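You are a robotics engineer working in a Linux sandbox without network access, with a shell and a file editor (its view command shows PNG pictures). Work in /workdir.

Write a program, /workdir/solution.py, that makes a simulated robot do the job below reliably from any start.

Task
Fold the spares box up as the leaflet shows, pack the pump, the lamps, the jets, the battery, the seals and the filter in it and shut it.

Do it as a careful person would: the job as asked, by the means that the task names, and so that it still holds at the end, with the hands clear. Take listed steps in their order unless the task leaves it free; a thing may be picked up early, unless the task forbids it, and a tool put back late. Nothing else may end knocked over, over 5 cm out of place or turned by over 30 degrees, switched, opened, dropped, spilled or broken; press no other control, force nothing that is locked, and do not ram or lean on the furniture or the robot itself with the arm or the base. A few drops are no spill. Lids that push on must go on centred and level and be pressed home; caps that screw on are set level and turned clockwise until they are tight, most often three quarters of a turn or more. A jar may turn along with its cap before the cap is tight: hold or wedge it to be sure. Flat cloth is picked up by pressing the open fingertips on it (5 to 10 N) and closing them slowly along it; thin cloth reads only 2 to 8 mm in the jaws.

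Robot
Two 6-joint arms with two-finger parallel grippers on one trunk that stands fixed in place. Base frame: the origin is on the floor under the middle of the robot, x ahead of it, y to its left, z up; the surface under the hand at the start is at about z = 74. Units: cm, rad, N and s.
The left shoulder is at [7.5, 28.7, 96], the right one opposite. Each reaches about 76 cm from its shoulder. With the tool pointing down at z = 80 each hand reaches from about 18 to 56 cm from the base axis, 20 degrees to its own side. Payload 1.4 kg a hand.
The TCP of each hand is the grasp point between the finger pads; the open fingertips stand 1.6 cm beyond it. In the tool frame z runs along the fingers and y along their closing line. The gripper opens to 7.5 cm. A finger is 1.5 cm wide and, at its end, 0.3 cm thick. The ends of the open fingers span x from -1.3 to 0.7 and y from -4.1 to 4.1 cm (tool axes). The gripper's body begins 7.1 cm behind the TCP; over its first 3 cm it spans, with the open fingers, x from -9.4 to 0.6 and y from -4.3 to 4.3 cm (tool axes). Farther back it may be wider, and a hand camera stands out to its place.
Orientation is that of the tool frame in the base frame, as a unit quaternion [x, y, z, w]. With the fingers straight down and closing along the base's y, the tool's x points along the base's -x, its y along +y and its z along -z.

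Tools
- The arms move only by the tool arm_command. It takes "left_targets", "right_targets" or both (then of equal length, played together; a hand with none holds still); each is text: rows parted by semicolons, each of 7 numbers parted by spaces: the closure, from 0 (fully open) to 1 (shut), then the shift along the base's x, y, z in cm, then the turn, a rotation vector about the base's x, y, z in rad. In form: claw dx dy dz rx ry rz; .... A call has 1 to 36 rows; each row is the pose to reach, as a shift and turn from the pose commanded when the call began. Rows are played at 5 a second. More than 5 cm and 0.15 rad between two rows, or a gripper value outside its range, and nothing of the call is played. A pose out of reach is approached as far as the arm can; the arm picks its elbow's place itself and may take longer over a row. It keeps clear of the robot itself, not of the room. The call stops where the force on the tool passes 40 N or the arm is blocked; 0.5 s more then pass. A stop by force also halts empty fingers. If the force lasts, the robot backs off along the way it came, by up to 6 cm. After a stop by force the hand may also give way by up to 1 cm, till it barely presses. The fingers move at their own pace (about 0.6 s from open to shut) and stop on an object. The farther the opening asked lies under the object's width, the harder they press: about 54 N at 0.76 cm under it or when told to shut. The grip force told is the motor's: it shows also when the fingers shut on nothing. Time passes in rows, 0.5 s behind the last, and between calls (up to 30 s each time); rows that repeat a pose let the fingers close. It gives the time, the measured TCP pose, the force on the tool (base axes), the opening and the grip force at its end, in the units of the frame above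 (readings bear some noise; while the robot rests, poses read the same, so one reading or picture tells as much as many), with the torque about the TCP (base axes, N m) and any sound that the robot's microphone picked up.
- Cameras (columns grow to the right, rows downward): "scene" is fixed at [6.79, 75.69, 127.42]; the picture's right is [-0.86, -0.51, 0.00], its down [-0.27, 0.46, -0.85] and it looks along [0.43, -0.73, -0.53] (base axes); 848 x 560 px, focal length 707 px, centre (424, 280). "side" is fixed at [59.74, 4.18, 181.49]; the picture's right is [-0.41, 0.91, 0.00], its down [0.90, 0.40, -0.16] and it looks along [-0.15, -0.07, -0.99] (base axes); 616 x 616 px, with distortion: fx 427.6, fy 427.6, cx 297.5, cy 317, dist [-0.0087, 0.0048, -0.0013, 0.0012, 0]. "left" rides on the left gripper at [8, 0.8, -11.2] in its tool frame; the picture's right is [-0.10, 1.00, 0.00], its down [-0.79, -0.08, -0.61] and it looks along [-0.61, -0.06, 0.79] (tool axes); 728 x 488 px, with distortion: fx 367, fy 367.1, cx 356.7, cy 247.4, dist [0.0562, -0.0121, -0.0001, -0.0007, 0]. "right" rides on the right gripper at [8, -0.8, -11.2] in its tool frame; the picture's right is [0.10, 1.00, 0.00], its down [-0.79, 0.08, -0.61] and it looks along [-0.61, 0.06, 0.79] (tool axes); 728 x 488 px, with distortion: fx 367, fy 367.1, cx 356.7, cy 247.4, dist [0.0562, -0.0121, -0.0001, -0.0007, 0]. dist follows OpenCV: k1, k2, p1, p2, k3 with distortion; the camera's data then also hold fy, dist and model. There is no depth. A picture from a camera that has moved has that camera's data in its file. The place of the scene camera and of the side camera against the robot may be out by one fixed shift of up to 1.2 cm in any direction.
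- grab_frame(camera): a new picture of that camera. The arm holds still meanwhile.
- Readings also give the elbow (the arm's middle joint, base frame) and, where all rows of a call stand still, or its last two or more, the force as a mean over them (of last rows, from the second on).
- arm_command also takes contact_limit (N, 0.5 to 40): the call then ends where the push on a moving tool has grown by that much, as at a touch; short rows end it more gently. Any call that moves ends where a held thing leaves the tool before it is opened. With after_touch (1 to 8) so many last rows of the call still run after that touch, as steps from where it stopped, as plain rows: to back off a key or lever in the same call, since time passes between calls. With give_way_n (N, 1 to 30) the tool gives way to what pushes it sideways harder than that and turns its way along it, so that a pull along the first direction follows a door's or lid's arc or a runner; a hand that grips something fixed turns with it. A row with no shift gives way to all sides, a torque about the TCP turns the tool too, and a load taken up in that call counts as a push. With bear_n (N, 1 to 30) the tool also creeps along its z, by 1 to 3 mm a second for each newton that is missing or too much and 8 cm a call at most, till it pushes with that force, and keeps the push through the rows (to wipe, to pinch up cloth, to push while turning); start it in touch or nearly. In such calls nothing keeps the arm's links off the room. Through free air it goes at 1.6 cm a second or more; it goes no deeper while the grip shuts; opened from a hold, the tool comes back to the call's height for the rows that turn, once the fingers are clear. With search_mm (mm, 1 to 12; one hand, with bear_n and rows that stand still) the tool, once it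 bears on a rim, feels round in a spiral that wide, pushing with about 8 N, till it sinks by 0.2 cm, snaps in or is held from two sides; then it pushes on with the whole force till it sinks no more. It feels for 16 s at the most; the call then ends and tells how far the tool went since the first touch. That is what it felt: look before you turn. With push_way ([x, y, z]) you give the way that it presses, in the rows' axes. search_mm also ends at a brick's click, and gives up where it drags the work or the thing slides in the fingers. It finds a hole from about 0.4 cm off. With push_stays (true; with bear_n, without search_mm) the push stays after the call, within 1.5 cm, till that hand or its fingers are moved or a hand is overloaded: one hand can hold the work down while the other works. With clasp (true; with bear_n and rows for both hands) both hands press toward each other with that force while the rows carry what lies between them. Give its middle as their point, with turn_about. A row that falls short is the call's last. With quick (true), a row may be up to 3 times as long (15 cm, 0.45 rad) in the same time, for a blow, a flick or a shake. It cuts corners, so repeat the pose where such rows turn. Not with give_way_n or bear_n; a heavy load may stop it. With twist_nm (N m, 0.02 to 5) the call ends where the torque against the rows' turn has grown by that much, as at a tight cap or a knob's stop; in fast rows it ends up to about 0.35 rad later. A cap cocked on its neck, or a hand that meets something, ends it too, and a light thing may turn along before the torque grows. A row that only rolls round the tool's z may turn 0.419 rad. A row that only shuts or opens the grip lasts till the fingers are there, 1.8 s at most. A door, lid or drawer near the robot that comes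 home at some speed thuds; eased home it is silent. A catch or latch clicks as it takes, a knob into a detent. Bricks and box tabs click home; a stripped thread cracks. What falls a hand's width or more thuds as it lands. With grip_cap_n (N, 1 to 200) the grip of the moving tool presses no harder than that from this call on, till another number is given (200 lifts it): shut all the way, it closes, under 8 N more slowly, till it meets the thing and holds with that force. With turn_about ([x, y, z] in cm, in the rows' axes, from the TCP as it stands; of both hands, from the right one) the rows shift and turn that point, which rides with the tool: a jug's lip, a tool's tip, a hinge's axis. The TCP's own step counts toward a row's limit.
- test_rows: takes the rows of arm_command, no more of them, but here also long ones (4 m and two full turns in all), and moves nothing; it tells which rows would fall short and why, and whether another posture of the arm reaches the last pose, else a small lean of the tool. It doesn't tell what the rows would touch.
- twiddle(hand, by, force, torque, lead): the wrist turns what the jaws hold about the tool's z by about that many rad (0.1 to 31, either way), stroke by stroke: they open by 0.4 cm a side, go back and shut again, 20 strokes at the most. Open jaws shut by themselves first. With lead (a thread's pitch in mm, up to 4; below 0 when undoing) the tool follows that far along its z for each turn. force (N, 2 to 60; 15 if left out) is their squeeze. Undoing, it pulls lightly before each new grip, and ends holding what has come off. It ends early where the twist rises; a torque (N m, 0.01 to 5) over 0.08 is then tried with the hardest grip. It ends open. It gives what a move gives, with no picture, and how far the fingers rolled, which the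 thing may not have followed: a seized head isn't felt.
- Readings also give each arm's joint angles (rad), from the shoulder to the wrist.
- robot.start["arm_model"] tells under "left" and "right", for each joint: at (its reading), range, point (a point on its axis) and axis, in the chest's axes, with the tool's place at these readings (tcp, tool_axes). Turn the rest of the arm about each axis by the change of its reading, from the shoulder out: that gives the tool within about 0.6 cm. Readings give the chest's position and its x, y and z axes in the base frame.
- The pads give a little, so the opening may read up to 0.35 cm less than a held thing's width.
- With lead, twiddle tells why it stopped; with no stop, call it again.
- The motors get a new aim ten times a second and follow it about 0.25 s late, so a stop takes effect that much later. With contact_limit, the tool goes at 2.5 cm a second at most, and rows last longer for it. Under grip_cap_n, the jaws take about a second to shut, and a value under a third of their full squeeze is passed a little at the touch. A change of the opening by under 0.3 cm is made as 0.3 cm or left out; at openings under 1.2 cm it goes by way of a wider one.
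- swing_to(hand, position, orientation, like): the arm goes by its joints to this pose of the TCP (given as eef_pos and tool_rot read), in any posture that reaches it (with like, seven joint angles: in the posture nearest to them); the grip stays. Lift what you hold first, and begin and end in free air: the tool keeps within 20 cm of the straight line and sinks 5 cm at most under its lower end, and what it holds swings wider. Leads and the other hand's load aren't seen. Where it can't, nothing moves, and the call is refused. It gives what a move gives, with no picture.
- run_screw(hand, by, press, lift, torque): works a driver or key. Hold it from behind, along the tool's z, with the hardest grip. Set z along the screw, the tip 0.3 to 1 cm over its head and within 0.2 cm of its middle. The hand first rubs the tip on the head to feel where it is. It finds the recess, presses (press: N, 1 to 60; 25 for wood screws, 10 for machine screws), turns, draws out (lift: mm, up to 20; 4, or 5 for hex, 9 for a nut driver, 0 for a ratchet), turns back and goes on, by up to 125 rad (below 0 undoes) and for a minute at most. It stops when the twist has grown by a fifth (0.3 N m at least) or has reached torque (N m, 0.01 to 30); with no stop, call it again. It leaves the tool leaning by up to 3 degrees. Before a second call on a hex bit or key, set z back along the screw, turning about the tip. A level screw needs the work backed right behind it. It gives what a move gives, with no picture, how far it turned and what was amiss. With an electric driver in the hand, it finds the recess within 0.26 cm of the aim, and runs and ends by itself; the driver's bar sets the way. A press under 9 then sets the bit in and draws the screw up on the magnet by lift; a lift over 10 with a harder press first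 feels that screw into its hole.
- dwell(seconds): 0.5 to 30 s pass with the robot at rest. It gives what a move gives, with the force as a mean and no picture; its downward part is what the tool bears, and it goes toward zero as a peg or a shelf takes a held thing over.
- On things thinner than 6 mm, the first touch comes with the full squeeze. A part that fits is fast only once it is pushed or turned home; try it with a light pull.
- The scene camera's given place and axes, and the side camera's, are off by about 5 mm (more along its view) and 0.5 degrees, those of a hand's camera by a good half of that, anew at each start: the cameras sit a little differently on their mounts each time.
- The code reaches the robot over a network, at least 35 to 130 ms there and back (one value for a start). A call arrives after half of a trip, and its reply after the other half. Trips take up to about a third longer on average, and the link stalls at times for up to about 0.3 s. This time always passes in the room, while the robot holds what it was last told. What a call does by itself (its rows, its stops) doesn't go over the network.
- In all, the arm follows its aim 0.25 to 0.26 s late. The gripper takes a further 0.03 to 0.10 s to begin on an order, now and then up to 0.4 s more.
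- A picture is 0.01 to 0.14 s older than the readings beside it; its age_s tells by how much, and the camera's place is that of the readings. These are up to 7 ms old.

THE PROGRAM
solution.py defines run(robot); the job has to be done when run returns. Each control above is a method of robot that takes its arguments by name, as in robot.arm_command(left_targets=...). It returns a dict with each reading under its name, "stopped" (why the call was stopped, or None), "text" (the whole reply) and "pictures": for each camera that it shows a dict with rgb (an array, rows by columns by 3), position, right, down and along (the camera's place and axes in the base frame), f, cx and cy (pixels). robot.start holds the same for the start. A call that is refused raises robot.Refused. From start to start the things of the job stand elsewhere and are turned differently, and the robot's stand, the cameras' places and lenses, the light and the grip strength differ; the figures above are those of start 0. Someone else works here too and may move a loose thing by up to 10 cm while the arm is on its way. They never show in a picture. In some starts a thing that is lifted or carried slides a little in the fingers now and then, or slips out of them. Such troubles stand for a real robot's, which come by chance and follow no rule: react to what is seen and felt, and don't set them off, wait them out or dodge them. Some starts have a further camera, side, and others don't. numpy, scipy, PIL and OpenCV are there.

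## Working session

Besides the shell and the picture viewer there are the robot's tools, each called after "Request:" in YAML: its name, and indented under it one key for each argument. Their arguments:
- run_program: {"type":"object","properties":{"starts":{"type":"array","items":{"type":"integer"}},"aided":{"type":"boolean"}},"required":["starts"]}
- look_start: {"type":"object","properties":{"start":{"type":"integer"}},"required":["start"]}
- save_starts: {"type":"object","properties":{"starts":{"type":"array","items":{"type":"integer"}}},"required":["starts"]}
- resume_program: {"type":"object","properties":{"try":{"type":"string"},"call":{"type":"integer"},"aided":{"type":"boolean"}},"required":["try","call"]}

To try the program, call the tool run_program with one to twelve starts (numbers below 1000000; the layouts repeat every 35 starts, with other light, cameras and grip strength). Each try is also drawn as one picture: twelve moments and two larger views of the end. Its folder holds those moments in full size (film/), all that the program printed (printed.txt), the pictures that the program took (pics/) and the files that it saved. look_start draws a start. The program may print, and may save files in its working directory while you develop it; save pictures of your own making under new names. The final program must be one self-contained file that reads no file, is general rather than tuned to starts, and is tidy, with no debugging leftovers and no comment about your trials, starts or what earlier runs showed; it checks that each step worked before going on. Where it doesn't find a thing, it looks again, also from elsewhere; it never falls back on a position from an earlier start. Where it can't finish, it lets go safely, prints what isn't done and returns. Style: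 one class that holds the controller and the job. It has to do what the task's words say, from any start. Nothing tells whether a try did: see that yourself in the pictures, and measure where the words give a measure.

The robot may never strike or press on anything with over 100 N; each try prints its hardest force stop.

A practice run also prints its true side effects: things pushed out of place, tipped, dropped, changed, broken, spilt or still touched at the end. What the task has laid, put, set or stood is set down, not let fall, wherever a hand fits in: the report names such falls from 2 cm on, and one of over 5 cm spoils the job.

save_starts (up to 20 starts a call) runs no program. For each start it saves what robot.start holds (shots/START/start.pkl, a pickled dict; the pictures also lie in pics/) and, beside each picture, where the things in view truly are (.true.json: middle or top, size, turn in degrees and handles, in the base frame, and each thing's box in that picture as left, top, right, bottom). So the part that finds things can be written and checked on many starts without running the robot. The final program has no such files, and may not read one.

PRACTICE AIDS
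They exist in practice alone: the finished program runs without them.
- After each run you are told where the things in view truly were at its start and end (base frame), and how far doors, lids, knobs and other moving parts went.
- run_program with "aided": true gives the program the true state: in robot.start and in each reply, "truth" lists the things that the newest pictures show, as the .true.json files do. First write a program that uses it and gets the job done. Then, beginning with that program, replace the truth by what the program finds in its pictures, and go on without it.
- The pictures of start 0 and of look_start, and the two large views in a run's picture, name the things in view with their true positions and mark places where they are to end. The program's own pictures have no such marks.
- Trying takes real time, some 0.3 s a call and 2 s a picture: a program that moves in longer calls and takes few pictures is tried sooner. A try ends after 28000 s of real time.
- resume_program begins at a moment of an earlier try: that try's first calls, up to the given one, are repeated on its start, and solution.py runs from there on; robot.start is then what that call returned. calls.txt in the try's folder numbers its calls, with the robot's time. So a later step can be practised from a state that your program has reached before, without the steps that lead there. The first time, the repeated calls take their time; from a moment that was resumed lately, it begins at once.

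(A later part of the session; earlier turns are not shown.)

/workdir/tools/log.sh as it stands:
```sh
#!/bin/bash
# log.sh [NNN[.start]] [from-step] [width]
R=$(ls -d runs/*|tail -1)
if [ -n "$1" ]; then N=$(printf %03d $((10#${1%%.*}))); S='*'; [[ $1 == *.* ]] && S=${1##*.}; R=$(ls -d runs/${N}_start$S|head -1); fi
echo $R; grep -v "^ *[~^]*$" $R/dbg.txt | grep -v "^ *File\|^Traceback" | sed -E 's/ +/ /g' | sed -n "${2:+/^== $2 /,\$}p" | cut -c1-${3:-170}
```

```bash
cd /workdir; python3 tools/sum.py 127 | cut -c1-420; tools/log.sh 127.78 20 170 | head -70
```

```text
# 127_start102 | 0@0: T 32.5 -52.4 70.  m1 box 48.39 15.09 35.28 | 1@48: la>T ba>T | 2@74: p SL p p p b | 3@148: | 4@166: p cy p p b cy | 5@233: | 6@252: t R (k, k) | 7@298: cy | 8@326: | 9@336: p p p p p b | 10@411: p p p [STOP] p b cy b | 11@504: p cy p L | 12@575: U | 13@589: pu | 14@607: la | 15@624: je>T je (thud) je | 16@673: ba | 17@690: se | 18@704: fi>T fi | 19@738: | 20@741: D U | 21@780:
# 127_start70 | 0@0: T 27.7 -63.2 59.6 m1 box 48.61 -2.92 12.49 | 1@48: je>T ba>T ba>T | 2@83: p SL p p [STOP] b | 3@142: | 4@159: p p p p b cy | 5@233: | 6@254: t cy R (k, k) | 7@311: | 8@328: | 9@338: p p p b | 10@384: p p p b cy | 11@445: p cy p L | 12@504: U | 13@518: pu | 14@536: la>T la | 15@565: je | 16@580: ba | 17@596: se | 18@610: fi fi | 19@635: | 20@638: D U | 21@678:
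# 127_start72 | 0@0: T 22.5 -59.2 64.  m1 box 43.14 -3.78 -0.42 | 1@48: pu>T je>T ba>T fi>T | 2@97: p SL p p b | 3@163: cy | 4@187: p p p [STOP] b b | 5@241: | 6@257: t R (k, k) | 7@306: cy | 8@332: | 9@343: p p [blk] p b | 10@388: p p p b cy | 11@448: p cy p L | 12@513: U | 13@528: pu | 14@549: la | 15@570: je | 16@590: ba | 17@605: se>T se | 18@631: fi | 19@645: | 20@648: D U | 21@689:
# 127_start73 | 0@0: T 27.7 -54.8 68.4 m1 box 43.5 11.5 0.39 | 1@48: se>T fi>T | 2@72: p SL p p b b cy | 3@152: | 4@170: p p p p b b cy | 5@251: | 6@267: t R (k, k) | 7@310: | 8@326: | 9@336: p p p p b b | 10@402: p p p b cy | 11@460: p cy p L | 12@518: U | 13@532: pu>T s? pu | 14@578: la | 15@596: je | 16@612: ba | 17@630: se | 18@645: fi | 19@664: | 20@667: D U | 21@711:
# 127_start74 | 0@0: T 27.7 -52.8 70.4 m1 box 47.39 1.9  -34.09 | 1@48: pu>T la>T se>T fi>T | 2@97: p SL p p b | 3@154: | 4@171: p p p p b b | 5@234: | 6@251: t R (k, k) | 7@299: | 8@315: | 9@325: p p p [STOP] b | 10@370: p p p b cy b | 11@437: p cy p L | 12@496: U | 13@510: pu | 14@528: la | 15@546: je>T je | 16@577: ba | 17@593: se | 18@607: fi | 19@621: | 20@624: D U | 21@665:
# 127_start75 | 0@0: T 27.7 -58. 66.4 m1 box 53.11 1.62 16.88 | 1@48: je>T | 2@59: p SL p p p b | 3@137: | 4@154: p cy p p b | 5@213: | 6@230: t R (k, k) | 7@278: cy | 8@305: | 9@315: p p p b | 10@371: p p p b cy b | 11@439: p cy p L | 12@499: U | 13@513: pu | 14@534: la | 15@552: je | 16@570: ba | 17@587: se | 18@603: fi | 19@619: | 20@622: D U | 21@662:
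# 127_start76 | 0@0: T 27.3 -62. 61.2 m1 box 45.77 -1.72 34.53 | 1@48: la>T fi>T | 2@75: p SL p p p p p [STOP] b | 3@176: | 4@195: p [STOP] p p [STOP] b | 5@248: | 6@268: t cy R (k, k) | 7@323: | 8@339: | 9@349: p p p b | 10@396: p p p b cy | 11@455: p cy p L | 12@516: U | 13@530: pu | 14@545: la | 15@566: je | 16@582: ba | 17@597: se | 18@616: fi | 19@631: | 20@634: D U | 21@678:
# 127_start77 | 0@0: T 22.1 -63.6 59.2 m1 box 43.53 -2.63 -2.87 | 1@48: la>T je>T s? je>T | 2@91: p SL p p [STOP] [reach] b | 3@162: | 4@179: p p p b cy | 5@242: | 6@258: t t R [STOP] (k, k) | 7@317: cy | 8@344: | 9@354: p p p p b | 10@415: p [STOP] p [STOP] p [STOP] b cy | 11@477: p cy p L | 12@537: U | 13@551: pu>T pu | 14@578: la | 15@592: je je | 16@618: ba | 17@638: se | 18@655: fi | 19@669: | 20@672: D U | 21@7
# 127_start78 | 0@0: T 22.1 -64.4 58.8 m1 box 44.35 -9.13 43.77 | 1@48: pu>T la>T fi>T | 2@88: p SL p p p b | 3@171: | 4@194: p [STOP] p [STOP] p [STOP] p cy cy [STOP] p cy b cy | 5@319: | 6@336: t R (k, k) | 7@387: cy | 8@416: | 9@426: p p p p p p p p p cy p b | 10@575: p cy p p p [STOP] p p [STOP] [STOP] p p p p p b cy | 11@745: p cy p L | 12@806: U | 13@820: pu | 14@839: la | 15@856: je | 16@872: ba | 17@888: se |
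    ! withdraw: the lid doesn't stay shut
 D U D U 
   <run_path>.Unfinished: the lid's flap has lost its fold
# 127_start79 | 0@0: T 26.5 -63.6 59.2 m1 box 45.52 -9.76 -30.79 | 1@48: pu>T la>T se>T | 2@86: p SL p p [STOP] b | 3@145: cy | 4@172: p p p p b | 5@236: | 6@254: t R (k, k) [reach] [reach] | 7@301: cy [reach] | 8@332: | 9@342: p p p [STOP] p b | 10@406: p p p p b cy | 11@485: p cy p L | 12@551: U | 13@566: pu | 14@586: la | 15@601: je | 16@616: ba | 17@637: se | 18@652: fi | 19@666: | 20@669: D U | 21@710:
# 127_start80 | 0@0: T 17.7 -58.8 64.8 m1 box 34.97 1.31 -8.78 | 1@48: la>T [reach] ba>T la>T | 2@89: p SL SL p p p p p p p p p p p SL 
    ! withdraw: a side doesn't stay up
 p p b | 3@335: | 4@357: p p p [STOP] b cy | 5@417: | 6@436: t R (k, k) | 7@484: | 8@500: | 9@510: p p p b | 10@561: p p p [STOP] b cy | 11@623: p cy p L | 12@682: U | 13@696: pu>T pu | 14@726: la | 15@741: je | 16@758: ba | 17@775: se>T se | 18@806: fi | 19@821: | 20@824: D U | 21@865:
# 127_start86 | 0@0: T 16.9 -68. 54.8 m1 box  33.05 -18.29 -17.46 | 1@48: pu>T la>T je>T | 2@87: p SL p p p b | 3@159: cy | 4@184: p p [STOP] p p b b | 5@251: | 6@269: t R (k, k) | 7@320: cy | 8@346: | 9@356: p p p p p p b | 10@437: p p p [STOP] b cy b | 11@501: p cy p L | 12@565: U | 13@579: pu pu | 14@606: la | 15@623: je | 16@643: ba | 17@658: se | 18@673: fi | 19@688: | 20@691: D U | 21@732:
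runs/127_start78
== 20 shutting the lid call 926 t 1520
 926 t=1520 lower_lid
 926 t=1520 push_back_up
 927 look r (38.9,0.2,-4) sh 0.88,0.81/277 dr -0.1,-0.2,0.2 err -0.9,-0.9,0.3 top=90(85) inner=90(94) 
 933 look l (38.9,0.2,-4) sh 0.71,0.72/226 dr -0.1,0.0,-0.2 err -0.9,-0.9,0.4 top=90(85) inner=90(94) 
 942 look r (38.9,0.2,-4) sh 0.81,0.83/196 dr -0.1,0.0,-0.0 err -0.9,-0.9,-0.1 top=90(85) inner=90(94) lid=82(81) 
 945 look r (39.0,0.2,-4) sh 0.75,0.81/157 dr -0.0,0.1,-0.1 err -0.8,-0.9,0.1 top=90(85) inner=90(94) lid=78(76) 
 956 look r (39.3,0.7,-2) sh 0.69,0.79/177 dr 0.2,-0.7,-0.2 err -0.8,-0.8,-0.2 top=90(84) inner=90(95) lid=86(84) flap=90(49) 
 966 look l (39.2,0.7,-2) sh 0.72,0.72/222 dr -0.0,-0.3,0.2 err -0.9,-0.8,-0.0 back=52(53) lid=55(54) flap=85(31) B+=85(90) 
 969 t=1582 lower_lid
 969 t=1582 push_back_up
 972 look r (39.2,0.6,-2) sh 0.63,0.72/188 dr -0.3,-0.1,0.2 err -0.9,-0.9,0.0 top=90(84) inner=90(95) back=52 lid=56(54) flap=59(31) 
 978 look l (39.2,0.6,-2) sh 0.78,0.80/151 dr -0.1,0.1,-0.0 err -0.9,-0.9,-0.1 top=90(84) inner=90(95) back=51 lid=54(54) flap=59(31) 
 987 look r (39.3,0.6,-2) sh 0.80,0.81/192 dr -0.1,-0.1,0.1 err -0.8,-0.9,-0.2 top=90(84) inner=90(95) lid=85(84) flap=59(38) 
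 990 look r (39.3,0.6,-2) sh 0.80,0.82/194 dr -0.1,-0.1,0.2 err -0.8,-0.9,-0.0 top=90(84) inner=90(95) lid=85(84) flap=59(38) B+=83(90) 
 1002 look r (39.2,0.6,-2) sh 0.81,0.83/210 dr -0.0,-0.4,-0.1 err -0.9,-0.9,-0.3 top=90(84) inner=90(95) lid=89(87) flap=90(23) 
 1012 look l (39.3,0.6,-2) sh 0.74,0.73/222 dr -0.1,-0.3,0.2 err -0.8,-0.9,-0.1 back=53(54) lid=56(55) flap=85(25) B+=80(90) 
 1015 t=1654 lower_lid
 1015 t=1654 push_back_up
 1017 look r (39.3,0.6,-2) sh 0.59,0.68/177 dr -0.3,-0.1,0.2 err -0.8,-0.9,0.0 top=90(84) inner=90(95) back=51 lid=55(54) flap=59(25) 
 1025 look l (39.3,0.6,-2) sh 0.69,0.76/147 dr -0.0,0.1,-0.1 err -0.8,-0.9,-0.2 top=90(84) inner=90(95) back=52 lid=54(54) flap=59(25) 
 1035 look r (39.3,0.5,-2) sh 0.80,0.83/200 dr -0.1,-0.0,0.1 err -0.8,-0.9,-0.2 top=90(84) inner=90(95) lid=85(84) flap=61(32) 
 1038 look r (39.3,0.5,-2) sh 0.79,0.84/199 dr -0.0,0.0,0.1 err -0.8,-0.9,-0.1 top=90(84) inner=90(95) lid=85(84) flap=62(32) B-=85(90) 
 1050 look r (39.2,0.6,-2) sh 0.81,0.80/204 dr 0.0,-0.5,-0.2 err -0.9,-0.8,-0.3 top=90(84) inner=90(95) lid=89(87) flap=90(18) B-=83(90) 
 1060 look l (39.3,0.6,-2) sh 0.70,0.70/224 dr -0.2,-0.3,0.2 err -0.8,-0.8,-0.3 back=52(54) lid=56(55) flap=85(24) B+=77(90) B-=80(88) 
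 1063 t=1728 lower_lid
 1063 t=1728 push_back_up
 1065 look r (39.3,0.6,-2) sh 0.64,0.69/182 dr -0.2,-0.2,0.3 err -0.8,-0.8,-0.2 top=90(84) inner=90(95) back=51 lid=55(55) flap=59(24) 
 1070 look l (39.3,0.5,-2) sh 0.77,0.75/150 dr -0.1,0.0,-0.1 err -0.8,-0.9,-0.3 top=90(84) inner=90(95) back=51 lid=55(55) flap=59(24) 
 1080 look r (39.3,0.5,-2) sh 0.72,0.80/183 dr 0.1,0.0,0.1 err -0.8,-0.9,-0.2 top=90(84) inner=90(95) lid=84(84) flap=60(24) B+=76(90) B-=77(90) 
 1083 look r (39.3,0.5,-2) sh 0.69,0.76/172 dr 0.1,0.1,0.1 err -0.8,-0.9,-0.3 top=90(84) inner=90(95) lid=80(82) flap=59(24) B+=76(90) B-=77(90) 
 1096 look r (39.3,0.6,-2) sh 0.79,0.79/198 dr 0.0,-0.5,-0.3 err -0.8,-0.8,-0.3 top=90(84) inner=90(95) lid=89(88) flap=90(17) B-=76(90) 
 1106 look l (39.3,0.5,-2) sh 0.71,0.72/224 dr -0.1,-0.3,0.2 err -0.8,-0.9,-0.3 back=52(53) lid=56(55) flap=85(24) B+=76(90) B-=77(88) cpu 4.2
 ! withdraw: the lid doesn't stay shut
 1112 look r (39.3,0.6,-2) sh 0.87,0.78/250 dr 0.0,-0.6,0.2 err -0.8,-0.8,-0.1 top=90(84) inner=90(95) back=51 lid=57(55) flap=59(24) 
 1114 t=1813 lower_lid
 1114 t=1813 push_back_up
 1115 look r (39.3,0.5,-2) sh 0.65,0.70/187 dr -0.1,-0.1,0.2 err -0.8,-0.9,-0.2 top=90(84) inner=90(95) back=51 lid=56(55) flap=59(24) 
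 1121 look l (39.3,0.5,-2) sh 0.77,0.75/152 dr -0.1,0.1,-0.1 err -0.8,-0.9,-0.4 top=90(84) inner=90(95) back=51 lid=55(55) flap=59(24) 
 1130 look r (39.3,0.5,-2) sh 0.70,0.80/192 dr -0.1,-0.0,0.1 err -0.8,-0.8,-0.4 top=90(85) inner=90(95) lid=86(86) flap=61(25) B-=77(90) 
 1133 look r (39.3,0.5,-2) sh 0.73,0.79/181 dr 0.1,0.0,0.0 err -0.8,-0.8,-0.4 top=90(85) inner=90(95) lid=80(81) flap=61(25) B-=76(90) 
 1145 look r (39.3,0.5,-2) sh 0.78,0.77/199 dr 0.1,-0.4,-0.2 err -0.8,-0.8,-0.4 top=90(85) inner=90(95) lid=89(87) flap=90(18) B-=77(90) 
 1155 look l (39.3,0.5,-2) sh 0.72,0.72/227 dr -0.1,-0.4,0.2 err -0.8,-0.8,-0.4 back=52(54) lid=56(56) flap=85(24) B+=77(90) B-=77(88) cpu 4.1
 1158 t=1881 lower_lid
 1158 t=1881 push_back_up
 1161 look r (39.3,0.5,-2) sh 0.66,0.70/188 dr -0.2,-0.1,0.3 err -0.8,-0.8,-0.4 top=90(85) inner=90(95) back=52 lid=56(55) flap=59(24) 
 1166 look l (39.3,0.5,-2) sh 0.77,0.75/153 dr -0.1,0.0,-0.1 err -0.8,-0.8,-0.5 top=90(85) inner=90(94) back=52 lid=54(55) flap=59(24) 
 1175 look r (39.3,0.5,-3) sh 0.57,0.72/193 dr -0.3,-0.2,0.1 err -0.8,-0.8,0.4 top=90(85) inner=90(94) lid=87(86) flap=60(27) B+=77(90) B-=77(90) 
 1178 look r (39.3,0.4,-2) sh 0.79,0.84/191 dr -0.0,0.0,0.2 err -0.8,-0.9,0.5 top=90(85) inner=90(94) lid=82(82) flap=60(27) B+=76(90) B-=77(90) 
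 1190 look r (39.3,0.5,-3) sh 0.83,0.77/210 dr 0.1,-0.5,-0.2 err -0.8,-0.8,0.5 top=90(85) inner=90(94) lid=90(88) flap=46(16) B-=77(90) 
 1195 look l (39.3,0.4,-2) sh 0.76,0.76/217 dr -0.1,-0.3,0.2 err -0.8,-0.9,0.5 top=90(85) back=53(54) lid=57(56) flap=46(24) B+=76(90) B-=77(88) cpu 4.1
 1198 look l (39.3,0.4,-2) sh 0.77,0.80/226 dr -0.1,-0.2,0.1 err -0.8,-0.9,0.5 top=90(85) back=53(54) lid=56(56) flap=27(24) B+=77(90) B-=76(88) 
 s.exp()
 s.attempt(step)
 step()
 raise Unfinished("the lid's flap has lost its fold")
<run_path>.Unfinished: the lid's flap has lost its fold
```

```bash
cd /workdir; sed -n '/def fold_flap/,/def push_back_up/p' src/e_fold.py;  sed -n '/def tucking/,$p' src/e_fold.py
```

```text
    def fold_flap(self):
        """Give the lid's flap a fold that leaves it springy: it holds the lid by pressing on the inner wall."""
        for attempt in range(8):
            # A wing that was knocked back would land on its side and keep the lid open.
            for wing in (("wing", 1), ("wing", -1)):
                if self.folds[wing] < 81 and self.folds["back"] < 10:
                    self.raise_flap(wing)
            self.working = ("flap",)
            if self.folds["flap"] < 28:
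                self.pry("left", "flap", -2.5, "lid", attempt)
            else:
                self.lift_lid()
                if "back" in self.working and self.folds["back"] + self.folds["lid"] > 13:
                    return
        raise Unfinished("the lid's flap doesn't stay up")

    def nudging(self, back, lid, reach, width, normal=0.0, along=0.0, centre=None, slack=0.0):
        """The closure, pose and push of the left hand on the lid's outside, its upper fingertip reach from the hinge."""
        frame, total = panel_frames(self.box, {**self.folds, "back": back, "lid": lid})["lid"], back + lid
        place = apply(frame, (0, 28.85, 0)) - (15.4 - reach) * self.box[:3, :3] @ rot("x", max(57, total))[:, 1]
        place -= 7.6 * np.radians(slack) * frame[:3, 2]
        corner = (0, -width / 2 - np.interp(total, (120, 135), (0.3, 0.15)), 0.1)
        target = pose(place, self.box[:3, :3] @ rot("x", -min(45, 180 - total + slack)) @ DOWN, TIP + corner)
        force = normal * frame[:3, 2] + along * frame[:3, 1]
        arm = (place if centre is None else apply(frame, (0, 13.46 + centre, 0))) - apply(target, TIP)
        return 1 - width / OPENING, (target, np.r_[force, np.cross(arm, force)])

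    def push_back_up(self, hold):
    def tucking(self, back, lid, flap, normal=0.0, off=0.0):
        """The pose and push of the right hand's shut fingers on the flap's outside, near its free edge."""
        frame = panel_frames(self.box, {**self.folds, "back": back, "lid": lid, "flap": flap})["flap"]
        corner = (0, np.interp(back + lid + flap, (215, 240), (-0.2, 0.4)), 0.1)
        target = pose(apply(frame, (0, 32.26, -off)), self.box[:3, :3] @ rot("x", 42) @ DOWN, TIP + corner)
        return target, normal * frame[:3, 2] + 0.6 * np.sign(normal) * frame[:3, 1]

    def look_at_lid(self, **expected):
        """Measure these creases with the right hand's camera while the back wall is upright."""
        self.working = tuple(expected)
        self.folds.update(expected, back=90)
        self.look("right", held=("back",))

    def lower_lid(self):
        """Bring the lid down with the left hand until the flap hangs over the front wall; tells whether it got there."""
        self.push_back_up(self.hold_wall)
        stages = [(lid, 9, 7.3, normal) for lid, normal in ((20, 2.5), (32, 2.7), (45, 3)) if lid > self.folds["lid"]]
        self.move("left", *[entry for stage in stages for entry in self.nudging(90, *stage)],
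                  *self.nudging(90, max(52, self.folds["lid"] + 3), 9, 7.3, 10, -3, 2.2), step=1.3)
        self.move("right", self.aim("right"), shifted(self.aim("right"), self.box[:3, :3] @ (0, -5, 2)), step=2)
        self.move("left", *self.nudging(90, 64, 9, 7.3, 12, -3, 2), step=1)
        for lid, normal in ((65, 3.5), (60, 2.5)):
            self.move("left", *self.nudging(90, lid, 9, 7.3, normal, 0, 1.5, 3), step=1)
            self.look_at_lid(lid=62)
            if self.folds["lid"] < 70:
                break
        return 52 < self.folds["lid"]

    def tuck_flap(self):
        """Press the lid down with the left hand while the right guides the flap in behind the inner wall; tells whether it is in."""
        def aside(target, *shift):
            return shifted(target, self.box[:3, :3] @ shift)

        angles = [self.folds[name] for name in ("back", "lid", "flap")]
        near = self.tucking(*angles, off=2)[0]
        self.move("right", aside(near, 0, -3, 0), near, step=2)
        self.settle("right", near)
        self.move("right", self.tucking(*angles)[0], step=1)
        for lid, flap, normal in ((65, 76, 3), (66, 96, 3), (68, 118, 3.5), (73, 118, 5), (77, 114, 7), (80, 108, 8)):
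            push = 0.086 * (flap - 59)
            self.move_both({"left": self.nudging(90, lid, 9, 7.3, normal, 0.3 * push, 1.5, 3),
                            "right": [self.tucking(90, lid, flap, push)]}, step=1)
        off = aside(self.aim("right"), 0, -1.2, 0.6)
        self.move_both({"left": self.nudging(90, 82, 9, 7.3, 10, 0, 4), "right": [off, aside(off, 0, -4, 2)]}, step=1)
        self.look_at_lid(lid=84, flap=90)
        return self.folds["flap"] > 79

    def press_lid(self):
        """Press the lid home near its front edge; tells whether it went down to the walls."""
        spot = self.box @ pose((0, -5, 5.1), rot("x", 42) @ DOWN, TIP + (0, -0.3, 0.1))
        self.folds.update(back=88, lid=90, flap=85)
        self.travel("right", shifted(spot, (0, 0, 4)), 0.97)
        self.move("right", spot, (spot, (0, 0, -8)), step=1.2)
        self.rest(SETTING)
        home = apply(self.real("right"), TIP)[2] < TABLE + 6.2
        self.move("right", spot, shifted(spot, self.box[:3, :3] @ (0, -5, 6)), step=2)
        return home

    def leave_lid(self):
        """Take the hands off the lid, and tell how far it stays turned over: 180 degrees is shut."""
        self.park("right")
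        there = self.aim("left")
        if there[2, 3] < TABLE + 20:
            self.move("left", there, shifted(there, (0, 0, 4)), self.above("left", shifted(there, 5 * self.box[:3, 1]), 16), step=2)
        self.rest(3)
        self.working = ("back",)
        self.look("left")
        return self.folds["back"] + self.folds["lid"]

    def shut_lid(self):
        """Only a flap that is in keeps the lid down; one that is outside is not pressed, since it would lose its fold."""
        for _ in range(4):
            if self.folds["flap"] < 40:
                raise Unfinished("the lid's flap has lost its fold")
            if self.lower_lid() and self.tuck_flap():
                self.move("left", *self.nudging(90, 90, 9, 7.3, 8, 0, 8), step=1)
            elif self.leave_lid() < 160:
                self.working = ("back", "flap")
                self.look("left")
                continue
            home = self.press_lid()
            if self.leave_lid() > 170 and self.folds["back"] > 78:
                if not home:
                    print("The lid is down, but something under it keeps it from going quite home.")
                return
            self.folds["flap"] = 59
        raise Unfinished("the lid doesn't stay shut")
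```

```bash
cd /workdir && ls && wc -l src/*.py
```

```text
dbg.txt
exp
old
pics
runs
shots
solution.py
src
start0
tmp
tools
   299 src/a_head.py
   315 src/b_arm.py
   398 src/c_see.py
   145 src/d_things.py
   622 src/e_fold.py
   186 src/f_pack.py
    54 src/g_job.py
   158 src/z_dev.py
  2177 total
```

```bash
cd /workdir && cat src/g_job.py
```

```text
    # ---------------------------------------------------------------- the job

    def steps(self):
        """The job in the leaflet's order; the sides are named as the leaflet names them."""
        yield "finding the blank and the cartons", self.survey
        yield "making room on the table", self.clear_table
        sides = ((self.mirror, "right"), (-self.mirror, "left"))
        for side, word in sides:
            yield f"the {word} side", partial(self.raise_flap, ("side", side))
            yield f"the {word} front ear", partial(self.fold_ear, ("front ear", side))
        yield "the front wall with its top and the inner wall", self.fold_front
        for side, word in sides:
            yield f"the {word} back ear", partial(self.fold_ear, ("back ear", side))
        for side, word in sides:
            yield f"the {word} wing", partial(self.raise_flap, ("wing", side))
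        yield "the lid's flap", self.fold_flap
        yield "the back wall", self.raise_back
        for name in CARTONS:
            yield f"packing the {name}", partial(self.pack, name)
        yield "seeing that all is packed", self.check_packing
        yield "shutting the lid", self.shut_lid

    def withdraw(self):
        """Let go of the work and take both hands clear of it."""
        for hand in HANDS:
            try:
                self.park(hand)
            except (Unfinished, self.robot.Refused) as trouble:
                print(f"The {hand} hand stays where it is: {trouble}")

    def attempt(self, step):
        """Do a step; if it fails, stand back, look at the box afresh and do it once more."""
        try:
            step()
        except (Unfinished, self.robot.Refused) as trouble:
            print(f"Once more, since {trouble}.")
            self.withdraw()
            if self.table is not None:
                self.travel("right", self.overlook("right", 18), 0)
                self.look("right")
            step()

    def run(self):
        steps = self.steps()
        for title, step in steps:
            try:
                self.attempt(step)
            except (Unfinished, self.robot.Refused) as trouble:
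                print(f"Stopped: {trouble}. Not done: {'; '.join([title] + [title for title, _ in steps])}.")
                break
        else:
            print("The box is folded, packed and shut.")
        self.withdraw()
```

```bash
cd /workdir
cp -r src old/ctx17a; cat src/f_pack.py
```

```text
    # ---------------------------------------------------------------- moving the cartons

    def grips(self, size, rough):
        """Ways to take a carton, in its own frame, the easiest first: (tool pose, span between the fingers)."""
        options = []
        for lean in (0, 10, 20, 30, 39, 46, 51, 55, 57, -12, -22, -32, -42):
            height = np.interp(abs(lean), (10, 46, 57), (0.6, 0.9, 1.35))
            awkward = rough and not -20 < lean < 35
            for turn in (0, 180, 90, 270):
                deep, wide = size[:2] if turn % 180 == 0 else size[1::-1]
                for skew in (0, 12, -12, 25, -25, 38, -38) if awkward else (0,):
                    span = wide * np.cos(np.radians(skew)) + min(deep, 4) * abs(np.sin(np.radians(skew)))
                    for back in (0, deep / 5, deep / 2.7) if awkward else (0,):
                        frame = rot("z", turn + skew)
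                        grip = pose(frame @ (-back, 0, height), frame @ rot("y", -lean) @ DOWN, TIP)
                        if span < 6.1:
                            options.append((0.03 * abs(lean) + 0.05 * abs(skew) + back + 0.7 * (turn % 180 > 0), grip, span))
        return [option[1:] for option in sorted(options, key=lambda option: option[0])]

    def is_free(self, name, place, margin):
        """Whether a carton at this pose keeps a margin from the others."""
        points = apply(place, block(self.cartons[name]["size"], 0.8))
        return not any((abs(apply(inverse(other["pose"]), points)[:, :2]) < np.array(other["size"][:2]) / 2 + margin).all(1).any()
                       for key, other in self.cartons.items() if key != name)

    def box_places(self, leeway, name, hand):
        """Poses for a carton in the box, its own place first: the left hand fills the back row, the right the front."""
        lane, turn = CARTONS[name][2:]
        half = block(self.cartons[name]["size"])[-1, :2][::-1 if turn else 1]
        low, high = (-7.4, -5.5) + half, (7.4, 6.6) - half
        own = np.array([lane, (high if hand == "left" else low)[1], CARD])
        spots = cuboid(np.linspace(low[0], high[0], 9), np.linspace(low[1], high[1], 5), (CARD,))
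        spots = sorted([*spots, *(own + cuboid((0, -0.4, 0.4), (0, -0.4, 0.4), (0,)))], key=lambda spot: np.linalg.norm(spot - own))
        places = [self.box @ pose(spot, rot("z", turn)) for spot in spots if np.linalg.norm(spot - own) < leeway]
        places = [place for place in places if self.is_free(name, place, 0.3)][:8]
        return lambda grip: [place @ pose(rotation=rot("z", flip)) for place in places for flip in (0, 180)]

    def table_places(self, name, hand):
        """Poses for a carton on the table, aside from the work and handy for its arm."""
        front, right, left = self.table
        spots = cuboid(np.arange(max(front + 6, 27), 62, 2), np.arange(right + 5, left - 4.9, 1.5), (TABLE,))
        spots = spots[~self.in_the_way(spots, 4.0) & ((abs(spots[:, 1]) > 32) | (spots[:, 0] < 44))]
        for key, other in self.cartons.items():
            spots = spots[(np.linalg.norm(spots - other["pose"][:3, 3], axis=1) > 7.5) | (key == name)]
        reach = np.linalg.norm((spots - self.chain[hand]["points"][0])[:, :2], axis=1)
        cost = np.maximum(reach - 42, 0) + 0.25 * np.linalg.norm(spots - self.cartons[name]["pose"][:3, 3], axis=1)
        spots = spots[np.argsort(cost)][reach[np.argsort(cost)] < 56][:60:3]
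        return lambda grip: [pose(spot, rot("z", self.bearing(hand, spot) + turn + 180 - heading(grip)))
                             for turn in (0, 40, -40) for spot in spots]

    def in_the_way(self, points, margin):
        """Which points lie where the blank and the hands beside it will be."""
        if self.locked:
            return within(_symmetric([(13, -14.0), (13, 31.0)]), apply(inverse(self.box), points), margin)
        room = _symmetric([(11, -25.0), (19, -17.0), (19, 29.0), (11, 37.5)])
        stands = [self.station(work) for work in ("far side", "near side")][::self.mirror]
        way = [blend(self.box, stands[0], share) for share in np.linspace(0, 1, 6)]
        return np.any([within(room, apply(inverse(frame), points), margin) for frame in way + stands], 0)

    def plan_move(self, name, leeway=None):
        """A hand, a grip and a goal for a carton, or None: on the table, or within leeway of its own place in the box."""
        def gets_to(hand, target):
            return self.reaches(hand, target, -0.6) and all(self.hover(hand, target, rise) is not None for rise in (2.2, 5, 8))

        carton, points = self.cartons[name], self.obstacles(name)
        # A hand comes straight down, so it also has to keep out from under the lid, which may stand a little higher or lower.
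        lid = points[points[:, 2] > TABLE + 9] + self.box[:3, 1]
        points = np.vstack([points, *(lid - (0, 0, drop) for drop in range(-1, 18, 2))])
        points = points[points[:, 2] > TABLE + 0.45]
        distances = {hand: np.linalg.norm((carton["pose"][:3, 3] - self.chain[hand]["points"][0])[:2]) for hand in HANDS}
        for hand in sorted(HANDS, key=distances.get):
            places = self.box_places(leeway, name, hand) if leeway else self.table_places(name, hand)
            for grip, span in self.grips(carton["size"], not leeway) if distances[hand] < 75 else ():
                pick = carton["pose"] @ grip
                if np.linalg.norm((apply(pick, (0, 0, -22)) - self.chain[hand]["points"][0])[:2]) > 58 or not gets_to(hand, pick):
                    continue
                opening = next((w for w in np.minimum(span + np.array([3, 2, 1.2]), OPENING) if clearance(pick, w, points) > 0.3), None)
                for goal in places(grip) if opening else ():
                    if clearance(goal @ grip, span + 0.8, points) > 0.15 and gets_to(hand, goal @ grip):
                        return {"hand": hand, "grip": grip, "span": span, "opening": opening, "goal": goal}
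        return None

    def close_in(self, name, leeway):
        """Go over a carton and look at it until it lies as the plan takes it to."""
        for _ in range(6):
            plan = (leeway and self.plan_move(name, leeway)) or self.plan_move(name)
            if plan is None:
                raise Unfinished(f"there is no way to take the {name}")
            hand, before = plan["hand"], self.cartons[name]
            self.park(OTHER[hand])
            self.travel(hand, self.above(hand, before["pose"] @ plan["grip"], 8), 0)
            self.take_stock(hand)
            if not self.note_cartons([self.view(hand)], [name]):
                self.search(name)
                continue
            carton = self.cartons[name]
            turn = wrap(heading(carton["pose"]) - heading(before["pose"]), 180)
            carton["pose"] = pose(carton["pose"][:3, 3], rot("z", heading(before["pose"]) + turn))
            if (abs(turn) < 10 and np.linalg.norm(gap(carton["pose"], before["pose"])[:3]) < 1.5 and carton["size"] == before["size"]
                    and self.reaches(hand, carton["pose"] @ plan["grip"], -0.6)):
                return plan
        raise Unfinished(f"the {name} can't be made out")

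    def move_carton(self, name, leeway=None):
        """Carry a carton into the box, or else to a handy place on the table, and see where it lies then."""
        plan = self.close_in(name, leeway)
        hand, grip, goal = plan["hand"], plan["grip"], plan["goal"]
        pick = self.cartons[name]["pose"] @ grip
        self.move(hand, 1 - plan["opening"] / OPENING, self.above(hand, pick, 5), self.above(hand, pick, 2.2), step=2)
        self.lower(hand, pick, 2.2)
        self.move(hand, 1, grip_cap_n=30)
        carton = self.cartons.pop(name)
        try:
            if self.carry_carton(hand, goal @ grip):
                carton["pose"] = goal
        except Unfinished:
            self.carry_carton(hand, pick)
        self.cartons[name] = carton
        self.move(hand, 1 - (max(self.width(hand), 1.5) + 1.0) / OPENING)
        self.move(hand, self.above(hand, self.aim(hand), max(2, TABLE + 10 - apply(self.aim(hand), TIP)[2])))
        self.move(hand, 0)
        if not self.note_cartons([self.view(hand)], [name]):
            self.search(name)

    def carry_carton(self, hand, put):
        """Set what a hand holds down at put; tells whether it stayed in the fingers."""
        def holds():
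            return self.width(hand) > 1.0

        boxed = self.in_box(put)
        hover = self.above(hand, put, 8.5 if boxed else 3)
        for _ in range(3):
            if not holds() or not self.travel(hand, hover, 1, lowest=5):
                break
        if holds() and boxed:
            before = self.box
            self.look(hand)
            put = self.box @ inverse(before) @ put
            self.move(hand, self.above(hand, put, 8.5), self.above(hand, put, 2.6), step=2)
        if not holds():
            return False
        self.lower(hand, shifted(put, (0, 0, -0.3)), 2.9)
        return holds()

    def clear_table(self):
        """Set aside the cartons that lie where the folding will go on."""
        for name in CARTONS:
            if name not in self.cartons:
                self.search(name)
        for _ in range(14):
            names = [name for name, carton in self.cartons.items()
                     if self.in_the_way(apply(carton["pose"], block(carton["size"])), 0.0).any()]
            if not names:
                return
            self.move_carton(next((name for name in names if self.plan_move(name)), names[0]))
        raise Unfinished("the cartons stay in the way")

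    def stowed(self, name):
        """Whether a carton lies in the box where neither the lid's flap nor its wings come down."""
        carton = self.cartons[name]
        x, y, _ = apply(inverse(self.box) @ carton["pose"], block(carton["size"])).T
        return self.in_box(carton["pose"]) and abs(x).max() < 9.0 and y.min() > -6.55

    def pack(self, name):
        for leeway in (1.3, 1.3, 3, 20, 20, 20):
            self.move_carton(name, leeway)
            if self.in_box(self.cartons[name]["pose"]) and (self.stowed(name) or leeway > 3 or not self.plan_move(name, 3)):
                return
        raise Unfinished(f"the {name} doesn't get into the box")

    def check_packing(self):
        """Look into the box and pack again what has left it or lies in the lid's way."""
        for attempt in range(4):
            for name in set(CARTONS) - self.look_inside(list(CARTONS)):
                try:
                    self.search(name)
                except Unfinished as trouble:
                    print(f"Going on although {trouble}: it was last seen in the box.")
            amiss = [name for name, carton in self.cartons.items() if not self.in_box(carton["pose"])
                     or (attempt == 0 and not self.stowed(name) and self.plan_move(name, 3))]
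            if not amiss:
                return
            for name in amiss:
                self.pack(name)
        raise Unfinished("the cartons don't stay in the box")
```

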